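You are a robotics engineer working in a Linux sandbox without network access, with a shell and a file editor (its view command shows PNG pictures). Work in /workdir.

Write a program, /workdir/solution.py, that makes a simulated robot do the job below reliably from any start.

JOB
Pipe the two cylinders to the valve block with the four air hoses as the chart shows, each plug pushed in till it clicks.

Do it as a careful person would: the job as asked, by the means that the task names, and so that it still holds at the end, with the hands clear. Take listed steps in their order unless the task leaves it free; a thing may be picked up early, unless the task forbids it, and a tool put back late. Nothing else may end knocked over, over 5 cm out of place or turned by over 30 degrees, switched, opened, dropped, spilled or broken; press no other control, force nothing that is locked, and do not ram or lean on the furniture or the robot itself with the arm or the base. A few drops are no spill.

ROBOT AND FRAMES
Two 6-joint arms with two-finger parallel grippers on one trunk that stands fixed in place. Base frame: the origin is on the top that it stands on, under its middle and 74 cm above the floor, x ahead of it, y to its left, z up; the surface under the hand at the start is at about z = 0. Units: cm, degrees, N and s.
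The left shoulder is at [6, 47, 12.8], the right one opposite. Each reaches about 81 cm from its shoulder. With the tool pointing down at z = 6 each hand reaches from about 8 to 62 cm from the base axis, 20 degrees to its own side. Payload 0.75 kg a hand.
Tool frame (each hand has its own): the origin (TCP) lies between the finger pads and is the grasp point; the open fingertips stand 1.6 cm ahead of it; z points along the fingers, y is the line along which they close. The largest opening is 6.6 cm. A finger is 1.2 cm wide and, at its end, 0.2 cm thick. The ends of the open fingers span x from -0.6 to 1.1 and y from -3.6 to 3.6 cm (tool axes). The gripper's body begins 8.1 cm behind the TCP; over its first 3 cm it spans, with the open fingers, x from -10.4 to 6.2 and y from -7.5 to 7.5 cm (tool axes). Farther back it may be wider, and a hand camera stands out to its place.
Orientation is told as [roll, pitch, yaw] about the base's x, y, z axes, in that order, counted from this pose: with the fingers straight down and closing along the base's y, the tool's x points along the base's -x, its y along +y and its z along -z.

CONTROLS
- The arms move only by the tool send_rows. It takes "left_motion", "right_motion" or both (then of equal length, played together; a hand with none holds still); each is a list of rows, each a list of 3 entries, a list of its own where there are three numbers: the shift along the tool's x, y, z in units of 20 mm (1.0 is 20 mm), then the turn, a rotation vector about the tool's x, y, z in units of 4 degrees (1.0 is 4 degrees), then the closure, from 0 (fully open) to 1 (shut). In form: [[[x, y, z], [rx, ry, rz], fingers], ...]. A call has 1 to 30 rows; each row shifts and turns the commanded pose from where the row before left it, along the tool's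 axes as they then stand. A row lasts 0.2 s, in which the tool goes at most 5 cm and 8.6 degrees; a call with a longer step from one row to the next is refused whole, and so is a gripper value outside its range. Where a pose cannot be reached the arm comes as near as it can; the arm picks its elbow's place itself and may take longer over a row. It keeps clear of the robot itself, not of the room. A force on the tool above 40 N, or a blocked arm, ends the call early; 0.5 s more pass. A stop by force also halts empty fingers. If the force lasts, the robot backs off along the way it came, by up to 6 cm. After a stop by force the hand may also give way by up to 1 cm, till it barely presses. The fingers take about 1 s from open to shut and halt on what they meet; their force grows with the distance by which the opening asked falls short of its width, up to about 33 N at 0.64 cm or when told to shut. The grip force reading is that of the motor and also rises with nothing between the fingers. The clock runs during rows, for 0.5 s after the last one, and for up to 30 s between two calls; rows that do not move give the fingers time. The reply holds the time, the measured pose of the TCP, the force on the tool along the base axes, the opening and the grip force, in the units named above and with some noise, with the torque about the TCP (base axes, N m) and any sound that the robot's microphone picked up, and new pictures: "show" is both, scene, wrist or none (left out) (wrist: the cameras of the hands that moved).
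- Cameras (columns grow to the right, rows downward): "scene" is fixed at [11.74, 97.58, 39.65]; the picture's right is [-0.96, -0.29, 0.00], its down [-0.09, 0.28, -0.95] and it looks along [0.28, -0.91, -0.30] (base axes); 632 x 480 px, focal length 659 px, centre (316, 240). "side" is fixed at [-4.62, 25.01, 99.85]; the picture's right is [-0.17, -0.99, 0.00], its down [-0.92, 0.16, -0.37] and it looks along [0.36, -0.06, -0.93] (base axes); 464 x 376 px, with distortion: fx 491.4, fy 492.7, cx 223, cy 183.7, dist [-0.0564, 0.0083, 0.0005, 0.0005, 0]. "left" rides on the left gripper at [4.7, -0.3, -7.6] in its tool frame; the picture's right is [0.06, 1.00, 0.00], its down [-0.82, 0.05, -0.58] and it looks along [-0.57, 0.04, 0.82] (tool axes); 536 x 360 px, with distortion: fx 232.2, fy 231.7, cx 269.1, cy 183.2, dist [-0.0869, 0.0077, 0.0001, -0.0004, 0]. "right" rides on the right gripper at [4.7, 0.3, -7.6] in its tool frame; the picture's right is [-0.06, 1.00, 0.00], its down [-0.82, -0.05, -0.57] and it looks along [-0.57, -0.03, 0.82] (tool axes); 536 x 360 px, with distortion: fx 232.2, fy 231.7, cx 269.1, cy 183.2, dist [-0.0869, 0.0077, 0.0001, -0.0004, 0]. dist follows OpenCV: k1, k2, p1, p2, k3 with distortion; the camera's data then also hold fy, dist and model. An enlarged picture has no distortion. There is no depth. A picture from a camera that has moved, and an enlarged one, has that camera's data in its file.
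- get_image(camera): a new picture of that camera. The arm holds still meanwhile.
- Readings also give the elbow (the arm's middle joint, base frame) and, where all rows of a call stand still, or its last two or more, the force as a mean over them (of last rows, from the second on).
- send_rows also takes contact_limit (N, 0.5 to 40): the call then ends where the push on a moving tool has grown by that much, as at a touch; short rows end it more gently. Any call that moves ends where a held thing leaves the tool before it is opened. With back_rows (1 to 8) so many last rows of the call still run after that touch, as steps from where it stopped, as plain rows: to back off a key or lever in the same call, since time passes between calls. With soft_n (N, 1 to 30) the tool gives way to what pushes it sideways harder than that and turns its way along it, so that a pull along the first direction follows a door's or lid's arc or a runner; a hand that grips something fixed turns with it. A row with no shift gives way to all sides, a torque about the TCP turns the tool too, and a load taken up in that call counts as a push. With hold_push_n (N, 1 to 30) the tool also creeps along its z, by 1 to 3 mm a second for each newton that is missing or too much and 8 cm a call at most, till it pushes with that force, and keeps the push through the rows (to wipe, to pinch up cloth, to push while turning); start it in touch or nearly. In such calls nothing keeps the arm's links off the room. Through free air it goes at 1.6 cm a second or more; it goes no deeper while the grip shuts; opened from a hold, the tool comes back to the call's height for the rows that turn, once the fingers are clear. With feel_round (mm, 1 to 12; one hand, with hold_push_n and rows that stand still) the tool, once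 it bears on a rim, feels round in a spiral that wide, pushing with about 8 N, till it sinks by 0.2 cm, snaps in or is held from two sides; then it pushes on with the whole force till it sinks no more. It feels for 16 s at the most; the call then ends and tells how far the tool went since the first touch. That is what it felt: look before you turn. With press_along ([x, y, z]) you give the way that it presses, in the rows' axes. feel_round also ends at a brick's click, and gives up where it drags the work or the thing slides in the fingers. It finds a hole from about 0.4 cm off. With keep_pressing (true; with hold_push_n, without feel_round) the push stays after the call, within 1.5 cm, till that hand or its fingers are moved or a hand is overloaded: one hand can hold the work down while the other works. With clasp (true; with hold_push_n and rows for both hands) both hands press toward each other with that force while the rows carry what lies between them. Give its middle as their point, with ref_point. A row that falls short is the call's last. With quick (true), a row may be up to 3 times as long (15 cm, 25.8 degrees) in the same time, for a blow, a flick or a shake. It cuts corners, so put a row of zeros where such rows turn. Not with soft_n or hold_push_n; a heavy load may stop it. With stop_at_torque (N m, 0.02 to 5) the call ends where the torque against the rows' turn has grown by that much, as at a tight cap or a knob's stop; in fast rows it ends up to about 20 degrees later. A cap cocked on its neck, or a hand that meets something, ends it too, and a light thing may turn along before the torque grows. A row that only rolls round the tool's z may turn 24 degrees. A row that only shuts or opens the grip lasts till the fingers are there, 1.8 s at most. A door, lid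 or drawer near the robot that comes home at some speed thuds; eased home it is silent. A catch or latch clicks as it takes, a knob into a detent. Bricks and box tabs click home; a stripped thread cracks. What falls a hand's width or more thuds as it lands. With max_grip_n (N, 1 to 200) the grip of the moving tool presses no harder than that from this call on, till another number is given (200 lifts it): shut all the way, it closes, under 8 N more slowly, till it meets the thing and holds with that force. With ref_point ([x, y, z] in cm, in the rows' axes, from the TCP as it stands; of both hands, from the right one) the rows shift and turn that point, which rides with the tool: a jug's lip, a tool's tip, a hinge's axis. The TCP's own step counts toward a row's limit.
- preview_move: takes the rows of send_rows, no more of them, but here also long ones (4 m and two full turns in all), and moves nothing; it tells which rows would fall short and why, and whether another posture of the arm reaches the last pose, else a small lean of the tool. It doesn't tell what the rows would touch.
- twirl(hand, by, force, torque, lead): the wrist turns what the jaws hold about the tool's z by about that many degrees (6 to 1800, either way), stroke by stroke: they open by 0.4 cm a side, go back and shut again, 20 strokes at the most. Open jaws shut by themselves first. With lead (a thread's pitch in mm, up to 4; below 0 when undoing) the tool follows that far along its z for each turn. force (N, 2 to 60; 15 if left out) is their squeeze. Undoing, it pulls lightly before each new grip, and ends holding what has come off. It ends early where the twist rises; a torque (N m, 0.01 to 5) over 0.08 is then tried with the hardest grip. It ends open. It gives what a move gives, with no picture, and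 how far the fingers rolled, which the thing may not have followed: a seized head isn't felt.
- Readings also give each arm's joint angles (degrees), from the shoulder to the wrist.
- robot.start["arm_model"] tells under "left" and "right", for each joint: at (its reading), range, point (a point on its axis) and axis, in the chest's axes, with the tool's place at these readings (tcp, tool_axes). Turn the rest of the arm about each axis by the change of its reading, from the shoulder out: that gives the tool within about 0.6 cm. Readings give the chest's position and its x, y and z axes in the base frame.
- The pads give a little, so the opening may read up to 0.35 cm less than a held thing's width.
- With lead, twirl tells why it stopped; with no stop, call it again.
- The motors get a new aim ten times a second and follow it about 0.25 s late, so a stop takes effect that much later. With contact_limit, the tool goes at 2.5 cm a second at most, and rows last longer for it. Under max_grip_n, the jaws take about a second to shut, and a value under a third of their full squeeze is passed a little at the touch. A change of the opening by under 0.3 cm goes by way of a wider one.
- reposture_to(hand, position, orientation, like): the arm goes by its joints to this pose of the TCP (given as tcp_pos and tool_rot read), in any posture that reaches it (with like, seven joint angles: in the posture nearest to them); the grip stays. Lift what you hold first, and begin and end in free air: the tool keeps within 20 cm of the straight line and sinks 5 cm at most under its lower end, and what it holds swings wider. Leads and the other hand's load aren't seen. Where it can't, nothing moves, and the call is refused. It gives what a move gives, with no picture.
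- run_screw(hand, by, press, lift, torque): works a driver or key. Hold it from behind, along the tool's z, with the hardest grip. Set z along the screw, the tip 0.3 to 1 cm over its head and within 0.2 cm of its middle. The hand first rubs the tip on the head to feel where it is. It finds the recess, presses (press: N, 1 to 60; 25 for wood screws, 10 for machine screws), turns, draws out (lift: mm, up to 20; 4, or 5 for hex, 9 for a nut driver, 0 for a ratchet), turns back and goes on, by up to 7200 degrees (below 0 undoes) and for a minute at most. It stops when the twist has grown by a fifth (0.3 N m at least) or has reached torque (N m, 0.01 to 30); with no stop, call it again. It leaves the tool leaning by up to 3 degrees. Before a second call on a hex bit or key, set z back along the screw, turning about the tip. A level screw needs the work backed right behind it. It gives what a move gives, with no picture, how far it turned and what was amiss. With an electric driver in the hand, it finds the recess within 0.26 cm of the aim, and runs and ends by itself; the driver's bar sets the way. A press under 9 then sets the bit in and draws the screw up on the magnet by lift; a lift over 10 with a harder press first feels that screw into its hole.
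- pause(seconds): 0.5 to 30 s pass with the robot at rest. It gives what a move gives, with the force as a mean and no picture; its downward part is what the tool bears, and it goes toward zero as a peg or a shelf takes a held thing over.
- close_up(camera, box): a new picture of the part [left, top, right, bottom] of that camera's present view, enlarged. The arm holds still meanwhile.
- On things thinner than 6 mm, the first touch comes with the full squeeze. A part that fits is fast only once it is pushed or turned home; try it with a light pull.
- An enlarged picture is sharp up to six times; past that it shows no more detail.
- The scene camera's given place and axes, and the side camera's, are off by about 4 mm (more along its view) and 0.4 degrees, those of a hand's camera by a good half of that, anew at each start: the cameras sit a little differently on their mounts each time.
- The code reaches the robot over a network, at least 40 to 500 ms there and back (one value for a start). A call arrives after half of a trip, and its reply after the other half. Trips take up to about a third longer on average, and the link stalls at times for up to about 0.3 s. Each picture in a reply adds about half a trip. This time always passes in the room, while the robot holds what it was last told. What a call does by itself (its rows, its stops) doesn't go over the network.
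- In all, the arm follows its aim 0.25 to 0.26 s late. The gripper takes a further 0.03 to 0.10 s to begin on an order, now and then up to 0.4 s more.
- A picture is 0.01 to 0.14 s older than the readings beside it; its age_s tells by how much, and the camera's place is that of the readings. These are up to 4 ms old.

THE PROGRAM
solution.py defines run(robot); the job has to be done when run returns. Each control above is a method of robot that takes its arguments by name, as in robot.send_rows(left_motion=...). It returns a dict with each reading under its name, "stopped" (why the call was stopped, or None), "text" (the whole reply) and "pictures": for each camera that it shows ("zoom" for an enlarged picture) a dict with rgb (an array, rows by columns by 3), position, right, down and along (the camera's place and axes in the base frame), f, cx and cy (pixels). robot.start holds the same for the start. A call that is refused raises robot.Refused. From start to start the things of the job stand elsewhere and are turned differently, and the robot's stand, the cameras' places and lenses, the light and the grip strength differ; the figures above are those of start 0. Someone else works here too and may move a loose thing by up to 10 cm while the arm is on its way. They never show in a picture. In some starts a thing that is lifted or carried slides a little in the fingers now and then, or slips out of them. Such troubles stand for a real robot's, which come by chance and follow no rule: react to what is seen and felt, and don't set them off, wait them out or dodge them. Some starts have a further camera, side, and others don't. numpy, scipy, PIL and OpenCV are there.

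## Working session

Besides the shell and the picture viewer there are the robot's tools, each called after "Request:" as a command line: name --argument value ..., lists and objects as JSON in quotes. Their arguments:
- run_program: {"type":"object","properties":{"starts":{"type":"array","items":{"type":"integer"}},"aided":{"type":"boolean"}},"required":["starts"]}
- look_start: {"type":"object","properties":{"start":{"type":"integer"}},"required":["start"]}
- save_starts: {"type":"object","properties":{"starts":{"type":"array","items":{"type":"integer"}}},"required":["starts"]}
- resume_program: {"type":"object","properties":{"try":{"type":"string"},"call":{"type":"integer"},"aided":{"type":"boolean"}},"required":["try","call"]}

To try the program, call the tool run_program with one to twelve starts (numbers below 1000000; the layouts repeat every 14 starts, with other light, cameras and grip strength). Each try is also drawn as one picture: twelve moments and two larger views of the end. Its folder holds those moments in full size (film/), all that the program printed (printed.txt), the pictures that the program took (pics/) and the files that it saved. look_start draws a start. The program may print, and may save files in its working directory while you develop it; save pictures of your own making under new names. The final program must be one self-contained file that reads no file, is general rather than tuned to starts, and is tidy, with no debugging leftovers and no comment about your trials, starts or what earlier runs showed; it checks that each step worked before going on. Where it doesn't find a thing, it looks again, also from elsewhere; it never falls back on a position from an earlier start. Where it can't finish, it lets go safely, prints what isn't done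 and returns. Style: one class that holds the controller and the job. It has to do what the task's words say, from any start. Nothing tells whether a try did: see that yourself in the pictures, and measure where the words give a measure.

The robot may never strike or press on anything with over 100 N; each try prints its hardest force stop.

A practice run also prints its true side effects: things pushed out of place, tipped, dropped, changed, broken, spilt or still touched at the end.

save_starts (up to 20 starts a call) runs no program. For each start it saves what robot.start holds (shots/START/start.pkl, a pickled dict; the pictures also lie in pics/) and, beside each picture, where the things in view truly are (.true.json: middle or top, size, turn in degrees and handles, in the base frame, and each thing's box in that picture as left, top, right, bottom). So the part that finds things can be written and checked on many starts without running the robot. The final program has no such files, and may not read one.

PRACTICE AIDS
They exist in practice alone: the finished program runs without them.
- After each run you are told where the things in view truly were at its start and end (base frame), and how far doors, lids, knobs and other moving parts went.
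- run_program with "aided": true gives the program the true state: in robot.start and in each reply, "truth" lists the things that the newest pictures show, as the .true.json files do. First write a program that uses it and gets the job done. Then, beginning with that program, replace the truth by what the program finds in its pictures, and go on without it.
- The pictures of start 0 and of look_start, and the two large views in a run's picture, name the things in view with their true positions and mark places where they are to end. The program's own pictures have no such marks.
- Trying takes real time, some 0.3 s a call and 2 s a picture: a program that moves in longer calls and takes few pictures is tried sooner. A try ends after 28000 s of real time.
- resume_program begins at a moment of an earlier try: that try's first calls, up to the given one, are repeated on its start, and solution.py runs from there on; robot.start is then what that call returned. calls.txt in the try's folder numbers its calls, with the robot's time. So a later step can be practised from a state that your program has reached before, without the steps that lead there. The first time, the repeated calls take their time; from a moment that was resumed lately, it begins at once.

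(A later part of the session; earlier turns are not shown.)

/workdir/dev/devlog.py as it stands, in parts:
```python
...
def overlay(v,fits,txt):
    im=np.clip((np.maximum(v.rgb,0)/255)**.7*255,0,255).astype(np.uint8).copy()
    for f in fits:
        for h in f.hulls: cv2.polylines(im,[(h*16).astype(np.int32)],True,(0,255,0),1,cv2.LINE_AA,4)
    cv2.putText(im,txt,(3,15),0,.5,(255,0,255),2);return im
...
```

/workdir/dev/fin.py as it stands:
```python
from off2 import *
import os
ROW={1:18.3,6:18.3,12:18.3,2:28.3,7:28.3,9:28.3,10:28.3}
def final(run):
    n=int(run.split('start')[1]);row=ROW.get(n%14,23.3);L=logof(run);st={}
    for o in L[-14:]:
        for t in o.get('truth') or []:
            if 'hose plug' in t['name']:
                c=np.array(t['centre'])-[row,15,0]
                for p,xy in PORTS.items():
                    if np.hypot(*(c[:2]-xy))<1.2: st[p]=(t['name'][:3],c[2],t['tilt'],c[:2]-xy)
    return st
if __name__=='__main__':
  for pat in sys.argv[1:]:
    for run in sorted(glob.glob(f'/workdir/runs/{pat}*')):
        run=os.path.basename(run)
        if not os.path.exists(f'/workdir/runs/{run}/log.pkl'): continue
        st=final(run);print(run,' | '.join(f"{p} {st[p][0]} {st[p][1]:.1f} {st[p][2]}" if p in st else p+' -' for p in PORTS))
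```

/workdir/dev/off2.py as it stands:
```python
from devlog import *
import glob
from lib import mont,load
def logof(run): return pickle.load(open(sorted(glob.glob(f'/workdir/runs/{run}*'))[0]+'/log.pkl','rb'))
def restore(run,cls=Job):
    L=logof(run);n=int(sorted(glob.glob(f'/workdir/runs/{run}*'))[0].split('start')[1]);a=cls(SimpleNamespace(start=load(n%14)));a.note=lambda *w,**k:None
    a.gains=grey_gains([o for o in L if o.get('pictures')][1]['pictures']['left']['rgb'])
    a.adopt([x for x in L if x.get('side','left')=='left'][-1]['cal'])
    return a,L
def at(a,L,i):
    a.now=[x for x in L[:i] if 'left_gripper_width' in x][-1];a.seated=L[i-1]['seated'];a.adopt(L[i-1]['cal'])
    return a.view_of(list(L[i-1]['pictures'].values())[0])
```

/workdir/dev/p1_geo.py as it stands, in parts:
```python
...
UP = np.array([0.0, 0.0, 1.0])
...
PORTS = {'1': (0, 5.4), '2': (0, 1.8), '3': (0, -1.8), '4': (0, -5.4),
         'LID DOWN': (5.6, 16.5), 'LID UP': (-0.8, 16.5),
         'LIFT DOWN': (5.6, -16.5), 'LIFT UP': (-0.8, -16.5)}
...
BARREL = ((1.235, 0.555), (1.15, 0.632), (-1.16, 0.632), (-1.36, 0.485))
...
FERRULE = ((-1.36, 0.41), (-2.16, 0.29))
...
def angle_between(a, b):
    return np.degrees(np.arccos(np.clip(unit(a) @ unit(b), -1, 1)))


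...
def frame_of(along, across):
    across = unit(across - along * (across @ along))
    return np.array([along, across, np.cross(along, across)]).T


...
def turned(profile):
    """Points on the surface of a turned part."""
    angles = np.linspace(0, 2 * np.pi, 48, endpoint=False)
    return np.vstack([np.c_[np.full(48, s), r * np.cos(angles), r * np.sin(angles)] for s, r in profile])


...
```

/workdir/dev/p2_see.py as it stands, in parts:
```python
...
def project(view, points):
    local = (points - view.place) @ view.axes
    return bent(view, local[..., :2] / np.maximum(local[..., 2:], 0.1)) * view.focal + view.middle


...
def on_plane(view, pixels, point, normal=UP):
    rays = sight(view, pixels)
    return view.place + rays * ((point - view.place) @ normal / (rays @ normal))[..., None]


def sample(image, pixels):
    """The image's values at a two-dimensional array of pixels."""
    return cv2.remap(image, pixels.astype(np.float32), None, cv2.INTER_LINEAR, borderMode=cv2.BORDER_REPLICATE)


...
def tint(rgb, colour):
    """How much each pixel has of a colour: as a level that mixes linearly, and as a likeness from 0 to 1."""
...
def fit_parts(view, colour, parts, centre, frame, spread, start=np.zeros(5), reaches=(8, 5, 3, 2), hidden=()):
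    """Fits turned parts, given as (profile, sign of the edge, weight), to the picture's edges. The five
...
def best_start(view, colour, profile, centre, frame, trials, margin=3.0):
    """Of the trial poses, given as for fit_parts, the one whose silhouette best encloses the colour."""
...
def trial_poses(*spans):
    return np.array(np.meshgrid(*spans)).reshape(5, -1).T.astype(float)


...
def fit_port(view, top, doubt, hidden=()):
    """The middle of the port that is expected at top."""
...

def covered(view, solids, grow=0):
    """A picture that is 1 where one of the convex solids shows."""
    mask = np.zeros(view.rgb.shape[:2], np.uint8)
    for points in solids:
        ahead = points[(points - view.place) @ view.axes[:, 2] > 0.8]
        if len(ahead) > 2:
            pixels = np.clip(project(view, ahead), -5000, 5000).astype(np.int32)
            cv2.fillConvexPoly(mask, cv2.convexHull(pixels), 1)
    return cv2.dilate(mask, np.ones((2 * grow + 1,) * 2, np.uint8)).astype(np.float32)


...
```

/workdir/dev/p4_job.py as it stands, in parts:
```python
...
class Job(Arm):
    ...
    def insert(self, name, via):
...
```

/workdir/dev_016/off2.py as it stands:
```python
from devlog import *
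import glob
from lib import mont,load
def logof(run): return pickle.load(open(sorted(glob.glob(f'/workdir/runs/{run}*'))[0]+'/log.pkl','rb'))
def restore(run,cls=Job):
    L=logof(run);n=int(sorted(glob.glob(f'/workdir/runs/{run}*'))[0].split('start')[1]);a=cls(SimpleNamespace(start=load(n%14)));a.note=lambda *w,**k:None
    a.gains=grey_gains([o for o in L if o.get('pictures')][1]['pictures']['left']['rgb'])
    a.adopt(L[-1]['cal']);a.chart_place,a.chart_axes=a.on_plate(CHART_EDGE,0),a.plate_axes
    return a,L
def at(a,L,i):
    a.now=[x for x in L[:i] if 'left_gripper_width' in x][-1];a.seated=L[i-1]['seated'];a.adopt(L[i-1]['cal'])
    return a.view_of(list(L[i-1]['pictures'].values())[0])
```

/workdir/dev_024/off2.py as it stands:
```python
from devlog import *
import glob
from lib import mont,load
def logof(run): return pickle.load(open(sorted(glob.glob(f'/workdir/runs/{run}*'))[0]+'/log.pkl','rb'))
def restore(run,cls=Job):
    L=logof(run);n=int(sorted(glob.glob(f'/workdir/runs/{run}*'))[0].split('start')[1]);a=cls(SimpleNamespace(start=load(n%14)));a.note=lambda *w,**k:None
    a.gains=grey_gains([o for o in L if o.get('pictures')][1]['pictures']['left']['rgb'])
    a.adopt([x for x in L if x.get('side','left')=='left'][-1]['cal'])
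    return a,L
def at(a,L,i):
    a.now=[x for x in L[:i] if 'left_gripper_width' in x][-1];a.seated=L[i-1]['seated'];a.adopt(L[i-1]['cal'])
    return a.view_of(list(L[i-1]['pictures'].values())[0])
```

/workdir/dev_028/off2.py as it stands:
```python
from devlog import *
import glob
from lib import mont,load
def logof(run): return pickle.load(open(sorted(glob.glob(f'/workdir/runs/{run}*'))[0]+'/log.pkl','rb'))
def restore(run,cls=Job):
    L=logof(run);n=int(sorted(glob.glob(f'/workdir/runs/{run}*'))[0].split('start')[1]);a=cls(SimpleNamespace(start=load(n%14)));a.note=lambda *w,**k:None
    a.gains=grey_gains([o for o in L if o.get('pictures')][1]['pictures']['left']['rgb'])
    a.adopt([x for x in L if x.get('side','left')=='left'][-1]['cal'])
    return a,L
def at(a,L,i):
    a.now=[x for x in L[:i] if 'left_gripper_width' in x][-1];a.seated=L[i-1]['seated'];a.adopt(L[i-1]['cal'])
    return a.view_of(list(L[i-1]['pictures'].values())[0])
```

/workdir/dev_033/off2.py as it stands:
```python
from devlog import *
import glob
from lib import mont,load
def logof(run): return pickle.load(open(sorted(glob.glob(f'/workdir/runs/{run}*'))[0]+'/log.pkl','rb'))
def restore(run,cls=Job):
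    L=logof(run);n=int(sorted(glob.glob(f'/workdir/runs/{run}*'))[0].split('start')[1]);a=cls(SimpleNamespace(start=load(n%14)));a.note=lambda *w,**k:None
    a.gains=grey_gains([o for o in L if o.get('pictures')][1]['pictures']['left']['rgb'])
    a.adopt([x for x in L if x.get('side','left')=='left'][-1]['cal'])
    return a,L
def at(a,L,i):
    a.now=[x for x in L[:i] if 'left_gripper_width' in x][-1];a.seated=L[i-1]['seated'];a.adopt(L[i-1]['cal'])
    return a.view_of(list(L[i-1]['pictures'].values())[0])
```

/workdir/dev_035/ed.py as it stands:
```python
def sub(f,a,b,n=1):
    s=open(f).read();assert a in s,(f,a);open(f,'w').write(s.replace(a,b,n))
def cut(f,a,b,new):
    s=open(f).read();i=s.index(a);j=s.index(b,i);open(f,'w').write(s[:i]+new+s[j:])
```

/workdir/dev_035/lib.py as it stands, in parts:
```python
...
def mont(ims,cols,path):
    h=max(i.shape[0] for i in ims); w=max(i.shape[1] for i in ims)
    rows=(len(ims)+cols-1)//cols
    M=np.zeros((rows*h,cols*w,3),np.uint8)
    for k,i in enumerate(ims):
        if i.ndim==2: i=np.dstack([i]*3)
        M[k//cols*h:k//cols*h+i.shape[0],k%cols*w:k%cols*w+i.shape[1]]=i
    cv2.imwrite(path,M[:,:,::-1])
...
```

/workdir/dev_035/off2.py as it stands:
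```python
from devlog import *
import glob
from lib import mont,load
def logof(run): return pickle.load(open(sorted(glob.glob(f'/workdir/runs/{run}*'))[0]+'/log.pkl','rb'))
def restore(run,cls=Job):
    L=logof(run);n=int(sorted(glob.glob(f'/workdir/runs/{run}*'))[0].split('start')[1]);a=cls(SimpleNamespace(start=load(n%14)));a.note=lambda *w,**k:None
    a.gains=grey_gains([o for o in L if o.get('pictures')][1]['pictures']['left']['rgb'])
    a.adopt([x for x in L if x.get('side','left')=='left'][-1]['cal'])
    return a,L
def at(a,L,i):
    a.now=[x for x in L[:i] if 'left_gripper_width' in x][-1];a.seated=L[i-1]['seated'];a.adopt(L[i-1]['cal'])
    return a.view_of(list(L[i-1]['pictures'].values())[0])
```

```bash
cd /workdir; awk '$1>=385 && $1<=425 || /^ /' runs/036_start18/trace.txt | awk '/^385 /{f=1} f' | head -90 | cut -c1-150
```

```text
385 fetch<connect 559.3 [13.09 19.06 28.31] F [-3.1, 1.6, -2.8] w 6.59   
386 PIC fetch<connect ('red', array([11.4, 14.8,  1.4]), 55)  
    > plug 0.72 [11.52 14.52  0.65] 0 6.8
    > plug 0.55 [11.08 -5.16  0.65] -80 2.6
    > plug 0.53 [10.98 -1.48  0.65] 96 2.4
387 close_in<fetch 565.9 [11.02 15.    8.92] F [0.4, 0.3, 1.5] w 6.59   
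388 PIC close_in<fetch ('red', array([11.4, 14.8,  1.4]), 55)  
    > near 0.84 [34.71 30.2   0.65] [1. 0. 0.]
389 PIC measure_lying<close_in ('red', array([11.4, 14.8,  1.4]), 55)  
    > lying [34.46 30.32  1.32] [ 1.   -0.08  0.  ] 0.55 clutter [0.29 0.   0.  ]
390 part_hoses<close_in 568.5 [12.16 14.97  6.89] F [-3.6, 2.1, 0.2] w 0.7   
391 creep<set_down 569.3 [12.98 14.84  5.59] F [-3.6, 0.4, -0.2] w 0.7   
392 creep<set_down 570.3 [13.93 14.68  4.45] F [-3.4, 2.1, 0.1] w 0.7   
393 set_down<part_hoses 571.2 [14.11 14.73  3.05] F [-3.3, 1.7, 1.1] w 0.7   
394 set_down<part_hoses 572.1 [14.42 14.71  2.5 ] F [-3.6, 1.7, 0.2] w 0.7   
395 set_down<part_hoses 573.0 [14.37 14.67  2.48] F [0.2, 0.1, 1.9] w 0.7   
    > down [ 0.17 -0.07  0.03]
396 part_hoses<close_in 574.3 [14.31 14.6   2.46] F [1.4, -0.2, 1.2] w 4.38   
397 part_hoses<close_in 575.4 [14.23 14.85  6.21] F [0.0, -0.5, -3.2] w 4.38   
398 close_in<fetch 582.3 [12.36 14.43  7.97] F [2.5, -2.4, -2.1] w 6.62   
399 close_in<fetch 587.0 [11.16 14.38  9.06] F [1.9, -1.8, 0.6] w 6.62   
400 PIC close_in<fetch ('red', array([11.4, 14.8,  1.4]), 55)  
    > near 0.92 [34.5  30.25  0.65] [ 0.99 -0.14  0.  ]
401 PIC measure_lying<close_in ('red', array([11.4, 14.8,  1.4]), 55)  
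    > lying [34.41 30.34  1.41] [ 0.99 -0.13 -0.  ] 0.74 clutter [0.31 0.   0.  ]
402 close_in<fetch 589.7 [10.86 14.65  8.52] F [-1.3, 2.6, -1.1] w 6.62   
403 PIC close_in<fetch ('red', array([11.4, 14.8,  1.4]), 55)  
    > near 0.94 [34.57 30.33  0.65] [ 0.99 -0.14  0.  ]
404 PIC measure_lying<close_in ('red', array([11.4, 14.8,  1.4]), 55)  
    > lying [34.47 30.32  1.18] [ 0.99 -0.11  0.  ] 0.51 clutter [0.29 0.   0.  ]
    > grasp 3.6 0 65
405 take<fetch 592.4 [10.93 14.79  4.74] F [0.1, -0.3, 2.8] w 2.02   
406 PIC measure_lying<take ('red', array([11.4, 14.8,  1.4]), 55)  
    > lying [34.41 30.36  1.48] [ 0.99 -0.13 -0.  ] 0.72 clutter [0.17 0.   0.  ]
407 creep<set_down 593.7 [10.8  14.88  3.84] F [-2.7, 1.8, 1.2] w 2.02   
408 set_down<take 594.5 [10.85 14.92  3.19] F [-3.6, 2.1, 3.1] w 2.02   
409 set_down<take 595.5 [10.98 14.81  2.72] F [-2.0, 2.6, 4.4] w 2.01   
410 set_down<take 596.3 [10.97 14.81  2.54] F [-0.8, 0.8, 4.1] w 2.02   
    > down [ 0.13 -0.03 -0.06]
411 take<fetch 597.6 [10.99 14.8   2.56] F [0.9, -0.3, 5.6] w 1.12   
412 take<fetch 598.9 [10.64 14.83  9.28] F [1.3, 0.0, -3.0] w 0.34   ['heard: thud']
    > TROUBLE the plug is not between the fingers
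413 lead<relax 599.8 [10.67 14.86  9.31] F [-0.2, 0.3, -1.7] w 0.34   
414 let_go<run 605.0 [15.16 16.72  2.32] F [-7.6, -7.6, 7.2] w 0.35   
415 let_go<run 606.5 [15.57 17.31  2.16] F [-2.6, -5.2, 2.9] w 3.03   
416 let_go<run 607.6 [15.85 17.99  7.82] F [-0.7, -0.5, -2.9] w 2.97   
417 fetch<connect 612.5 [13.28 19.51 29.1 ] F [0.4, -0.7, -1.4] w 6.57   
418 PIC fetch<connect ('red', array([ 6.9, 14.1,  1.5]), 90)  
    > plug 0.68 [ 6.88 13.84  0.65] 8 None
    > plug 0.57 [10.44 -6.54  0.65] 56 5.7
    > plug 0.52 [10.8  -3.5   0.65] 80 3.8
419 fetch<connect 615.2 [13.83 30.99 26.95] F [4.3, -0.2, 2.6] w 6.57   
420 PIC fetch<connect ('blue', array([-0.6, 24.3,  0.9]), 77)  
421 fetch<connect 618.3 [13.87  3.83 26.59] F [-4.5, 3.9, -3.3] w 6.57   
422 PIC fetch<connect ('blue', array([0.1, 5.4, 6.2]), 3)  
    > plug 0.69 [ 6.94 14.26  0.65] 8 None
423 fetch<connect 621.0 [ 1.98 15.92 30.17] F [2.8, -3.0, 2.1] w 6.57   
424 PIC fetch<connect ('blue', array([0.1, 5.4, 6.2]), 3)  
    > plug 0.94 [ 7.07 14.01  0.65] 8 None
    > plug 0.55 [10.27 -9.71  0.65] -8 None
425 fetch<connect 624.4 [ 4.01 -3.98 27.42] F [-3.5, 4.7, -3.8] w 6.57   
    > plug 0.98 [ 7.1  14.49  0.65] 8 None
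    > plug 0.67 [  2.53 -38.57   0.65] 176 None
    > plug 0.65 [12.83  0.97  0.65] 72 0.0
    > plug 0.61 [11.51 -2.53  0.65] -120 0.7
    > plug 0.95 [ 7.36 14.31  0.65] 8 None
    > plug 0.64 [14.35 -0.35  0.65] -56 0.8
    > plug 0.59 [13.97 -4.98  0.65] -112 0.0
    > plug 0.54 [13.11  2.23  0.65] 104 0.0
    > TROUBLE no loose red plug was found within reach
    > plug 0.67 [ 6.81 13.85  0.65] -168 None
    > plug 0.52 [10.7  -5.73  0.65] -72 4.1
    > plug 0.51 [10.72 -3.65  0.65] 72 4.3
    > plug 0.55 [10.14 -4.08  0.65] 88 3.1
    > plug 0.75 [ 6.69 14.31  0.65] -168 None
    > plug 0.93 [ 7.06 13.95  0.65] 8 None
    > plug 0.62 [11.22 -8.99  0.65] 16 4.4
    > plug 0.97 [ 7.18 14.47  0.65] 8 None
    > plug 0.67 [  2.45 -38.59   0.65] -176 None
    > plug 0.63 [12.76  1.28  0.65] 72 0.0
    > plug 0.61 [11.59 -2.39  0.65] -120 0.5
    > plug 0.95 [ 7.27 14.3   0.65] 8 None
    > plug 0.63 [14.43 -0.52  0.65] -56 0.8
    > plug 0.61 [14.04 -5.15  0.65] 16 1.5
    > plug 0.56 [10.67 -5.75  0.65] -160 1.9
    > TROUBLE no loose red plug was found within reach
```

```bash
cd /workdir/dev; cp -r /workdir/dev /workdir/dev_036; python3 - <<'E'
from ed import *
sub('p2_see.py','def covered(view','''def fit_standing_plug(view, colour, top):
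    """The plug that stands in the port expected at top, and the gap between its barrel and the port's collar."""
    centre, frame = top + UP * 1.3, frame_of(-UP, np.cross(UP, top - view.place))
    trials = trial_poses(np.arange(-1, 0.5, 0.1), np.arange(-0.6, 0.61, 0.1), 0, 0, (-8, 0, 8))
    plug = fit_parts(view, colour, ((BARREL, 1, 1), (FERRULE, 0, 0.5)), centre, frame, np.array([1, 0.5, 0.1, 2, 5]),
                     best_start(view, colour, BARREL, centre, frame, trials))
    port = fit_port(view, top + frame[:, 1] * ((plug.centre - top) @ frame[:, 1]), 0.5, plug.hulls)
    foot = project(view, plug.centre + plug.along * BARREL[0][0])
    plug.gap = (on_plane(view, foot, port.centre, frame[:, 2]) - port.centre)[2]
    plug.port = port
    return plug


def covered(view''')
E
cat > t_stand.py <<'E'
from off2 import *
from fin import final,ROW
ims=[]
for run in sys.argv[1:]:
    a,L=restore(run);st=final(run);n=len(L)
    col=dict(zip(PORTS,('blue','yellow','red','black','blue','red','black','yellow')))
    for i,names in ((n-2,('LID DOWN','LID UP')),(n-1,'1234'),(n,('LIFT UP',))):
        v=at(a,L,i);fs=[]
        for p in names:
            f=fit_standing_plug(v,col[p],a.port(p));fs+=[f,f.port]
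            print(run,p,st.get(p,(0,0))[1],'gap %.2f'%f.gap,'sup %.2f %.2f'%(f.support,f.port.support),f.port.centre-a.port(p))
        ims.append(overlay(v,fs,run))
mont(ims,3,'/workdir/v/a.png')
E
python3 t_stand.py 036_start14 036_start15 036_start16 036_start17
```

```text
036_start14 LID DOWN 5.9 gap -0.72 sup 0.48 0.31 [0.09 0.02 0.01]
036_start14 LID UP 5.9 gap 0.04 sup 0.83 0.65 [0.06 0.02 0.02]
036_start14 1 5.9 gap -0.88 sup 0.56 0.37 [ 0.09 -0.02  0.  ]
036_start14 2 6.0 gap 0.04 sup 0.87 0.64 [ 0.07 -0.04  0.02]
036_start14 3 5.9 gap -0.05 sup 0.88 0.61 [ 0.07 -0.05  0.02]
036_start14 4 5.9 gap -0.03 sup 0.86 0.67 [ 0.08 -0.06  0.01]
036_start14 LIFT UP 5.9 gap -0.06 sup 0.85 0.60 [ 0.07 -0.09  0.03]
036_start15 LID DOWN 0 gap -0.55 sup 0.24 0.30 [0.15 0.08 0.04]
036_start15 LID UP 6.0 gap 0.06 sup 0.86 0.66 [0.06 0.07 0.04]
036_start15 1 6.3 gap -0.86 sup 0.55 0.34 [0.09 0.01 0.02]
036_start15 2 6.0 gap 0.09 sup 0.87 0.61 [ 0.06 -0.01  0.02]
036_start15 3 6.0 gap 0.03 sup 0.87 0.56 [ 0.07 -0.04  0.02]
036_start15 4 5.9 gap 0.01 sup 0.69 0.47 [ 0.05 -0.03  0.01]
036_start15 LIFT UP 5.8 gap -0.06 sup 0.85 0.62 [ 0.01 -0.03  0.01]
036_start16 LID DOWN 5.9 gap -0.60 sup 0.63 0.31 [0.04 0.05 0.01]
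036_start16 LID UP 5.9 gap 0.08 sup 0.86 0.67 [0.03 0.05 0.02]
036_start16 1 5.9 gap -1.03 sup 0.61 0.33 [0.04 0.01 0.01]
036_start16 2 5.9 gap 0.02 sup 0.87 0.65 [0.02 0.01 0.01]
036_start16 3 5.9 gap -0.01 sup 0.87 0.65 [ 0.02 -0.    0.01]
036_start16 4 5.9 gap -0.05 sup 0.83 0.68 [ 0.02 -0.01  0.  ]
036_start16 LIFT UP 5.8 gap -0.01 sup 0.86 0.63 [-0.01 -0.    0.  ]
036_start17 LID DOWN 5.9 gap -0.61 sup 0.63 0.27 [0.06 0.09 0.01]
036_start17 LID UP 5.9 gap 0.08 sup 0.86 0.65 [0.04 0.08 0.01]
036_start17 1 5.9 gap -0.83 sup 0.57 0.36 [ 0.06  0.07 -0.  ]
036_start17 2 5.9 gap -0.05 sup 0.86 0.65 [0.06 0.06 0.01]
036_start17 3 6.0 gap 0.10 sup 0.87 0.63 [0.07 0.05 0.  ]
036_start17 4 6.0 gap 0.02 sup 0.74 0.65 [ 0.07  0.04 -0.01]
036_start17 LIFT UP 5.8 gap -0.07 sup 0.85 0.60 [0.06 0.03 0.  ]
```

View /workdir/v/a.png

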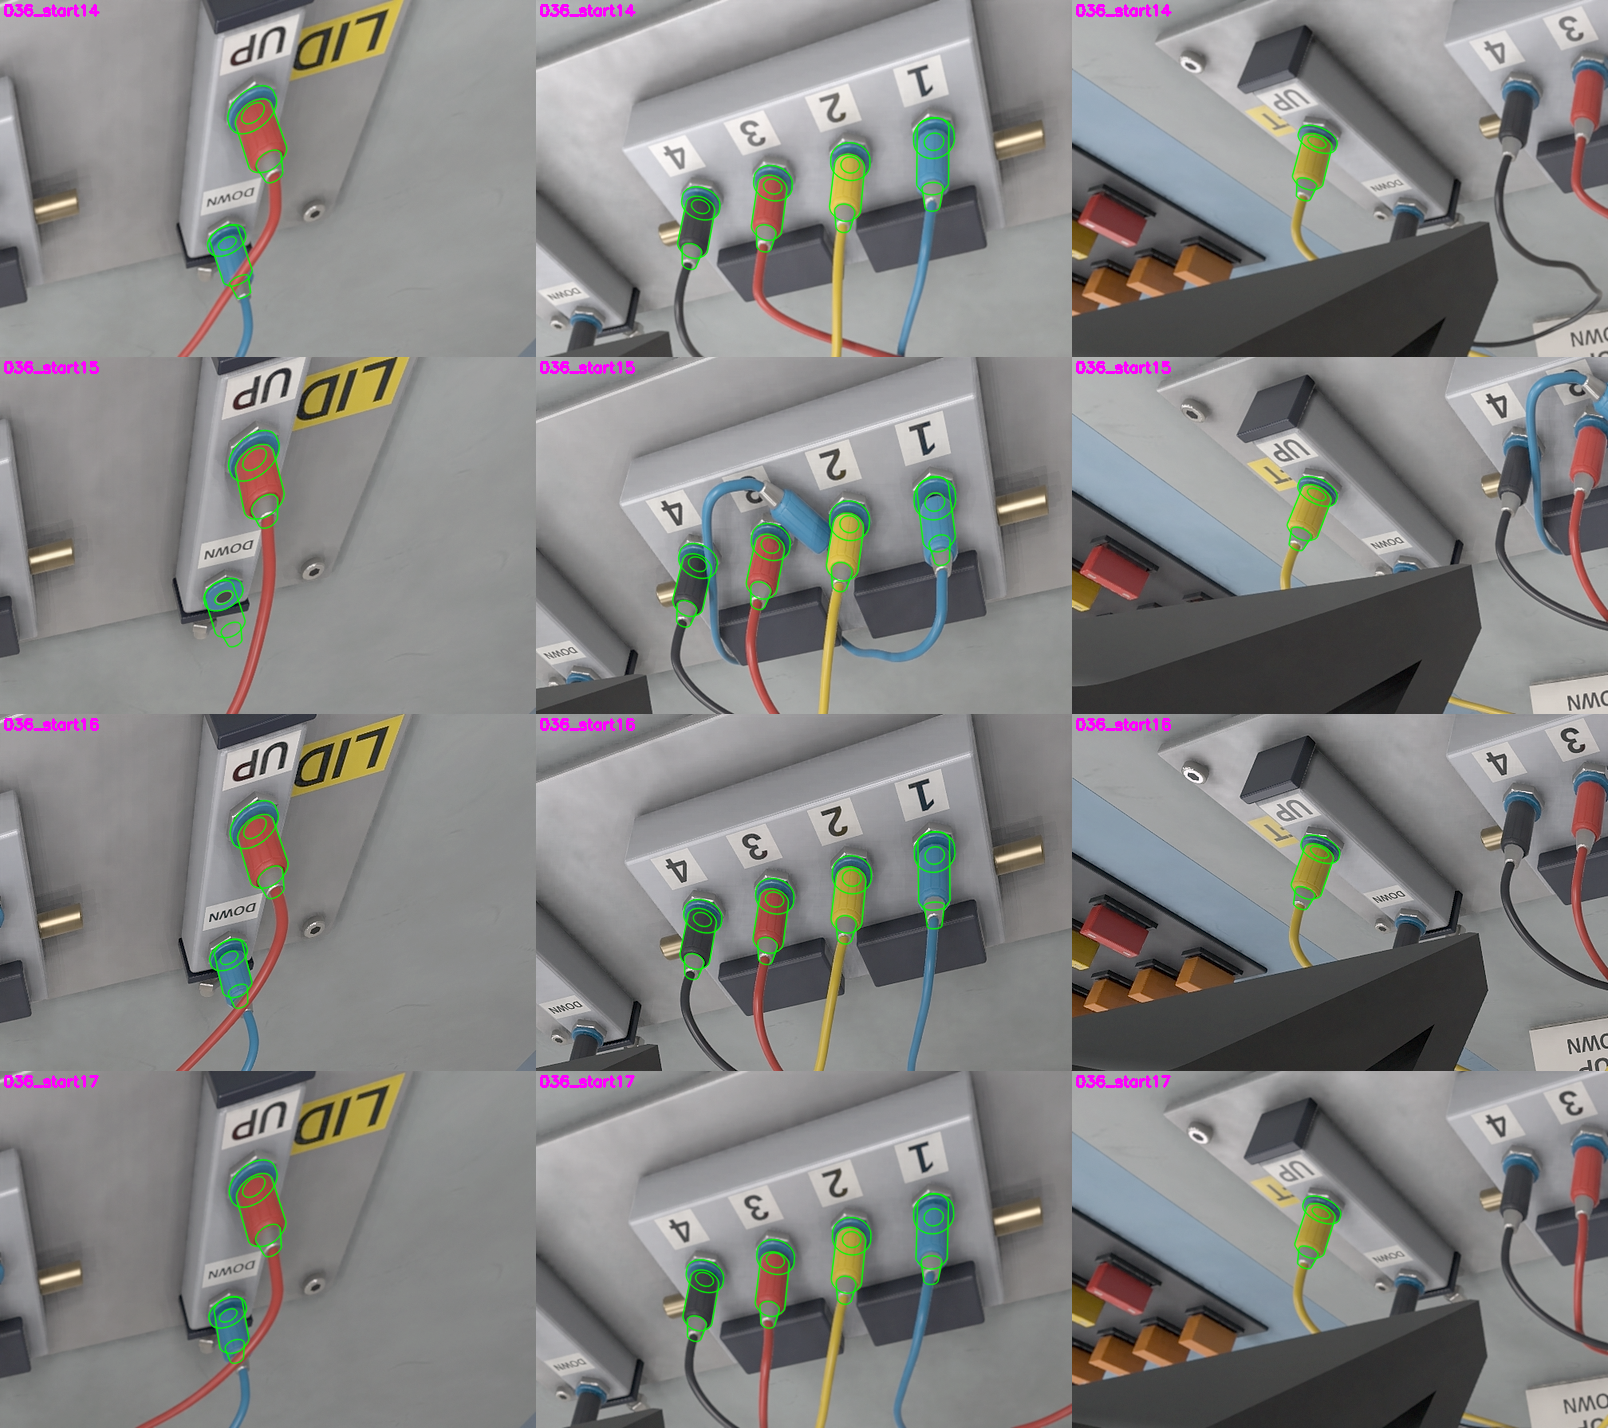

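```bash
cd /workdir/dev; cat > /tmp/z.py <<'E'
import sys;sys.path.insert(0,'/workdir/dev')
from off2 import *
ims=[]
for run in ('036_start14','036_start15','036_start16','036_start17','036_start18'):
    a,L=restore(run);n=len(L)
    for i,p in ((n-1,'1'),(n-2,'LID DOWN')):
        try: v=at(a,L,i)
        except Exception: continue
        u=project(v,a.port(p)+UP*1.3).astype(int)
        im=np.clip(v.rgb[max(u[1]-60,0):u[1]+60,max(u[0]-45,0):u[0]+45]*1.3,0,255).astype(np.uint8)
        if im.size: ims.append(cv2.resize(im,None,fx=4,fy=4,interpolation=cv2.INTER_CUBIC))
mont(ims[:8],4,'/workdir/v/a.png')
E
python3 /tmp/z.py
```

```text
(no output)
```

View /workdir/v/a.png

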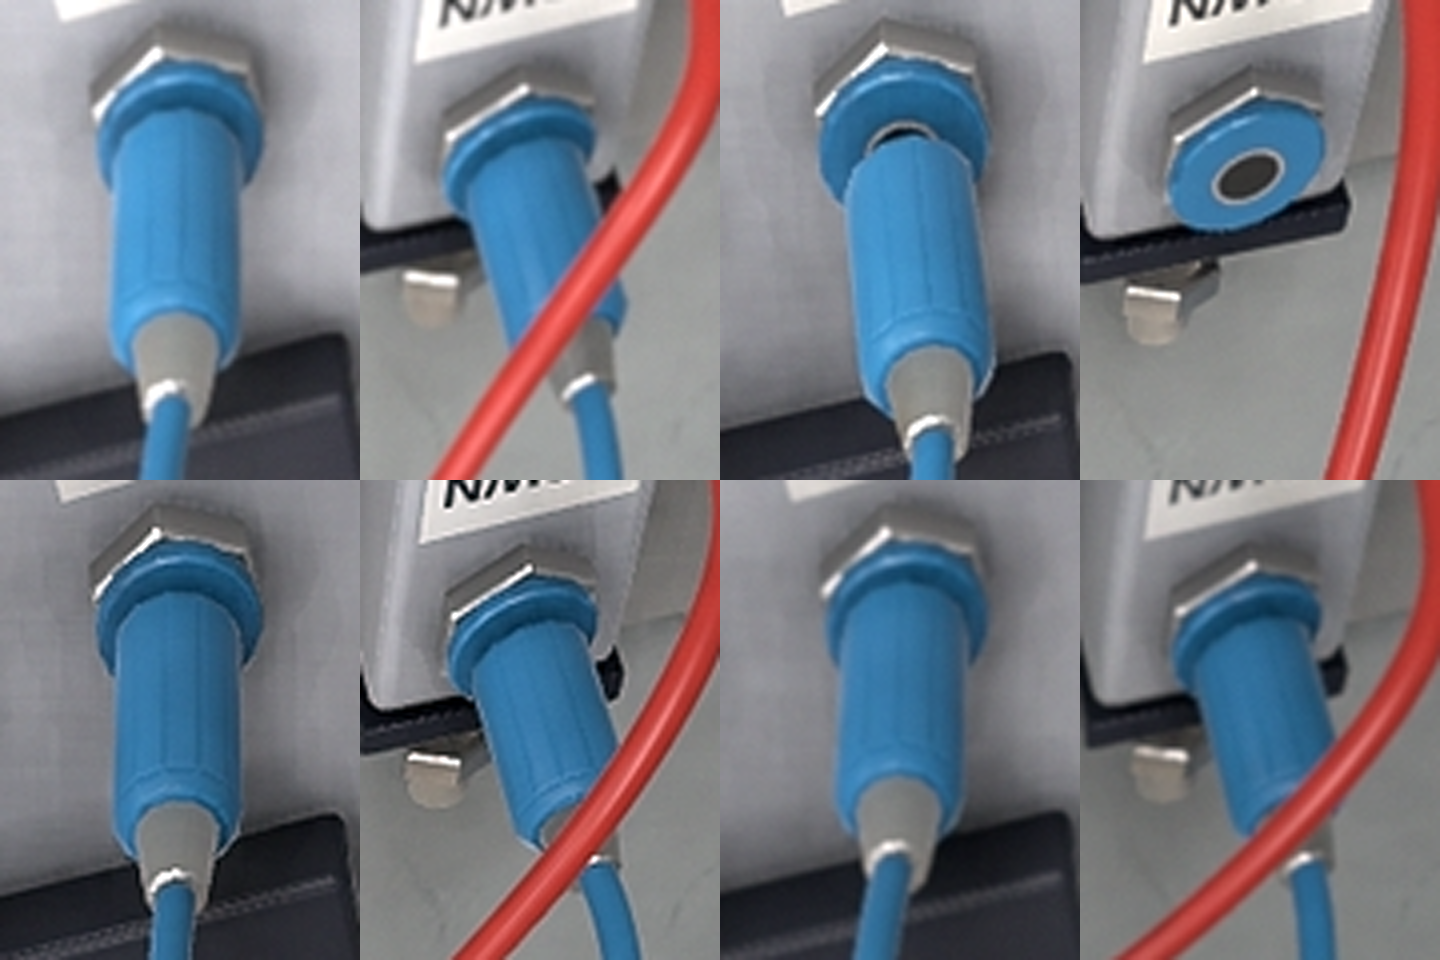

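```bash
cd /workdir/dev; python3 - <<'E'
from ed import *
cut('p2_see.py','def fit_standing_plug','def covered(view','''def colour_over_port(view, colour, top, heights):
    """How much of a colour shows at these heights over a port, on the near side of the barrel that should stand in it."""
    frame = frame_of(UP, view.place - top)
    barrel = project(view, top + UP * 1.3 + turned(BARREL) @ -frame.T)
    port = fit_port(view, top, 0.3, [cv2.convexHull(barrel.astype(np.float32))])
    spots = np.array([[[height, 0.63, aside] for aside in np.linspace(-0.12, 0.12, 5)] for height in heights])
    return sample(tint(view.rgb, colour)[1], project(view, port.centre + spots @ frame.T)).mean(1)


''')
E
cat > t_stand.py <<'E'
from off2 import *
from fin import final,ROW
np.set_printoptions(precision=1)
H=np.r_[np.arange(0,.81,.08),1.2,1.6,2]
print(' '*40,(H*100).astype(int))
for run in sys.argv[1:]:
    a,L=restore(run);st=final(run);n=len(L)
    col=dict(zip(PORTS,('blue','yellow','red','black','blue','red','black','yellow')))
    for i,names in ((n-2,('LID DOWN','LID UP')),(n-1,'1234'),(n,('LIFT UP',))):
        v=at(a,L,i);fs=[]
        for p in names:
            print(f'{run} {p:9} {col[p]:7} {st.get(p,(0,0))[1]:.1f} {angle_between(v.place-a.port(p),UP):.0f}',colour_over_port(v,col[p],a.port(p),H))
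E
python3 t_stand.py 036_start14 036_start15 036_start16 036_start17
```

```text
                                         [  0   8  16  24  32  40  48  56  64  72  80 120 160 200]
036_start14 LID DOWN  blue    5.9 47 [1. 1. 1. 1. 1. 1. 1. 1. 1. 1. 1. 1. 1. 1.]
036_start14 LID UP    red     5.9 39 [0.  0.  0.3 1.  1.  1.  1.  1.  1.  1.  1.  1.  1.  1. ]
036_start14 1         blue    5.9 38 [1. 1. 1. 1. 1. 1. 1. 1. 1. 1. 1. 1. 1. 1.]
036_start14 2         yellow  6.0 39 [0.  0.  0.7 1.  1.  1.  1.  1.  1.  1.  1.  1.  1.  1. ]
036_start14 3         red     5.9 42 [0.  0.5 1.  1.  1.  1.  1.  1.  1.  1.  1.  1.  1.  1. ]
036_start14 4         black   5.9 44 [0.2 0.7 1.  1.  1.  1.  1.  1.  1.  1.  1.  1.  1.  1. ]
036_start14 LIFT UP   yellow  5.9 53 [0.4 0.9 1.  1.  1.  1.  1.  1.  1.  1.  1.  1.  1.  1. ]
036_start15 LID DOWN  blue    0.0 46 [1.  1.  1.  0.5 0.  0.  0.  0.  0.  0.  0.  1.  0.  0. ]
036_start15 LID UP    red     6.0 37 [0.  0.  0.6 1.  1.  1.  1.  1.  1.  1.  1.  1.  1.  1. ]
036_start15 1         blue    6.3 36 [1.  1.  1.  1.  0.7 0.2 0.9 1.  1.  1.  1.  1.  1.  1. ]
036_start15 2         yellow  6.0 38 [0.  0.  0.5 1.  1.  1.  1.  1.  1.  1.  1.  1.  1.  1. ]
036_start15 3         red     6.0 40 [0.  0.  0.8 1.  1.  1.  1.  1.  1.  1.  1.  1.  1.  1. ]
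036_start15 4         black   5.9 43 [0.  0.3 0.9 1.  1.  1.  1.  1.  1.  1.  1.  1.  1.  1. ]
036_start15 LIFT UP   yellow  5.8 52 [0.5 1.  1.  1.  1.  1.  1.  1.  1.  1.  1.  1.  1.  1. ]
036_start16 LID DOWN  blue    5.9 47 [1. 1. 1. 1. 1. 1. 1. 1. 1. 1. 1. 1. 1. 1.]
036_start16 LID UP    red     5.9 39 [0.  0.  0.  0.9 1.  1.  1.  1.  1.  1.  1.  1.  1.  1. ]
036_start16 1         blue    5.9 38 [1. 1. 1. 1. 1. 1. 1. 1. 1. 1. 1. 1. 1. 1.]
036_start16 2         yellow  5.9 39 [0.  0.2 0.9 1.  1.  1.  1.  1.  1.  1.  1.  1.  1.  1. ]
036_start16 3         red     5.9 41 [0.  0.2 1.  1.  1.  1.  1.  1.  1.  1.  1.  1.  1.  1. ]
036_start16 4         black   5.9 44 [0.4 1.  1.  1.  1.  1.  1.  1.  1.  1.  1.  1.  1.  1. ]
036_start16 LIFT UP   yellow  5.8 52 [0.  0.8 1.  1.  1.  1.  1.  1.  1.  1.  1.  1.  1.  1. ]
036_start17 LID DOWN  blue    5.9 47 [1. 1. 1. 1. 1. 1. 1. 1. 1. 1. 1. 1. 1. 1.]
036_start17 LID UP    red     5.9 39 [0.  0.  0.  0.9 1.  1.  1.  1.  1.  1.  1.  1.  1.  1. ]
036_start17 1         blue    5.9 38 [1. 1. 1. 1. 1. 1. 1. 1. 1. 1. 1. 1. 1. 1.]
036_start17 2         yellow  5.9 39 [0.1 0.8 1.  1.  1.  1.  1.  1.  1.  1.  1.  1.  1.  1. ]
036_start17 3         red     6.0 42 [0.  0.  0.  0.7 1.  1.  1.  1.  1.  1.  1.  1.  1.  1. ]
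036_start17 4         black   6.0 44 [0.  0.3 0.9 1.  1.  1.  1.  1.  1.  1.  1.  1.  1.  1. ]
036_start17 LIFT UP   yellow  5.8 53 [0.6 1.  1.  1.  1.  1.  1.  1.  1.  1.  1.  1.  1.  1. ]
```

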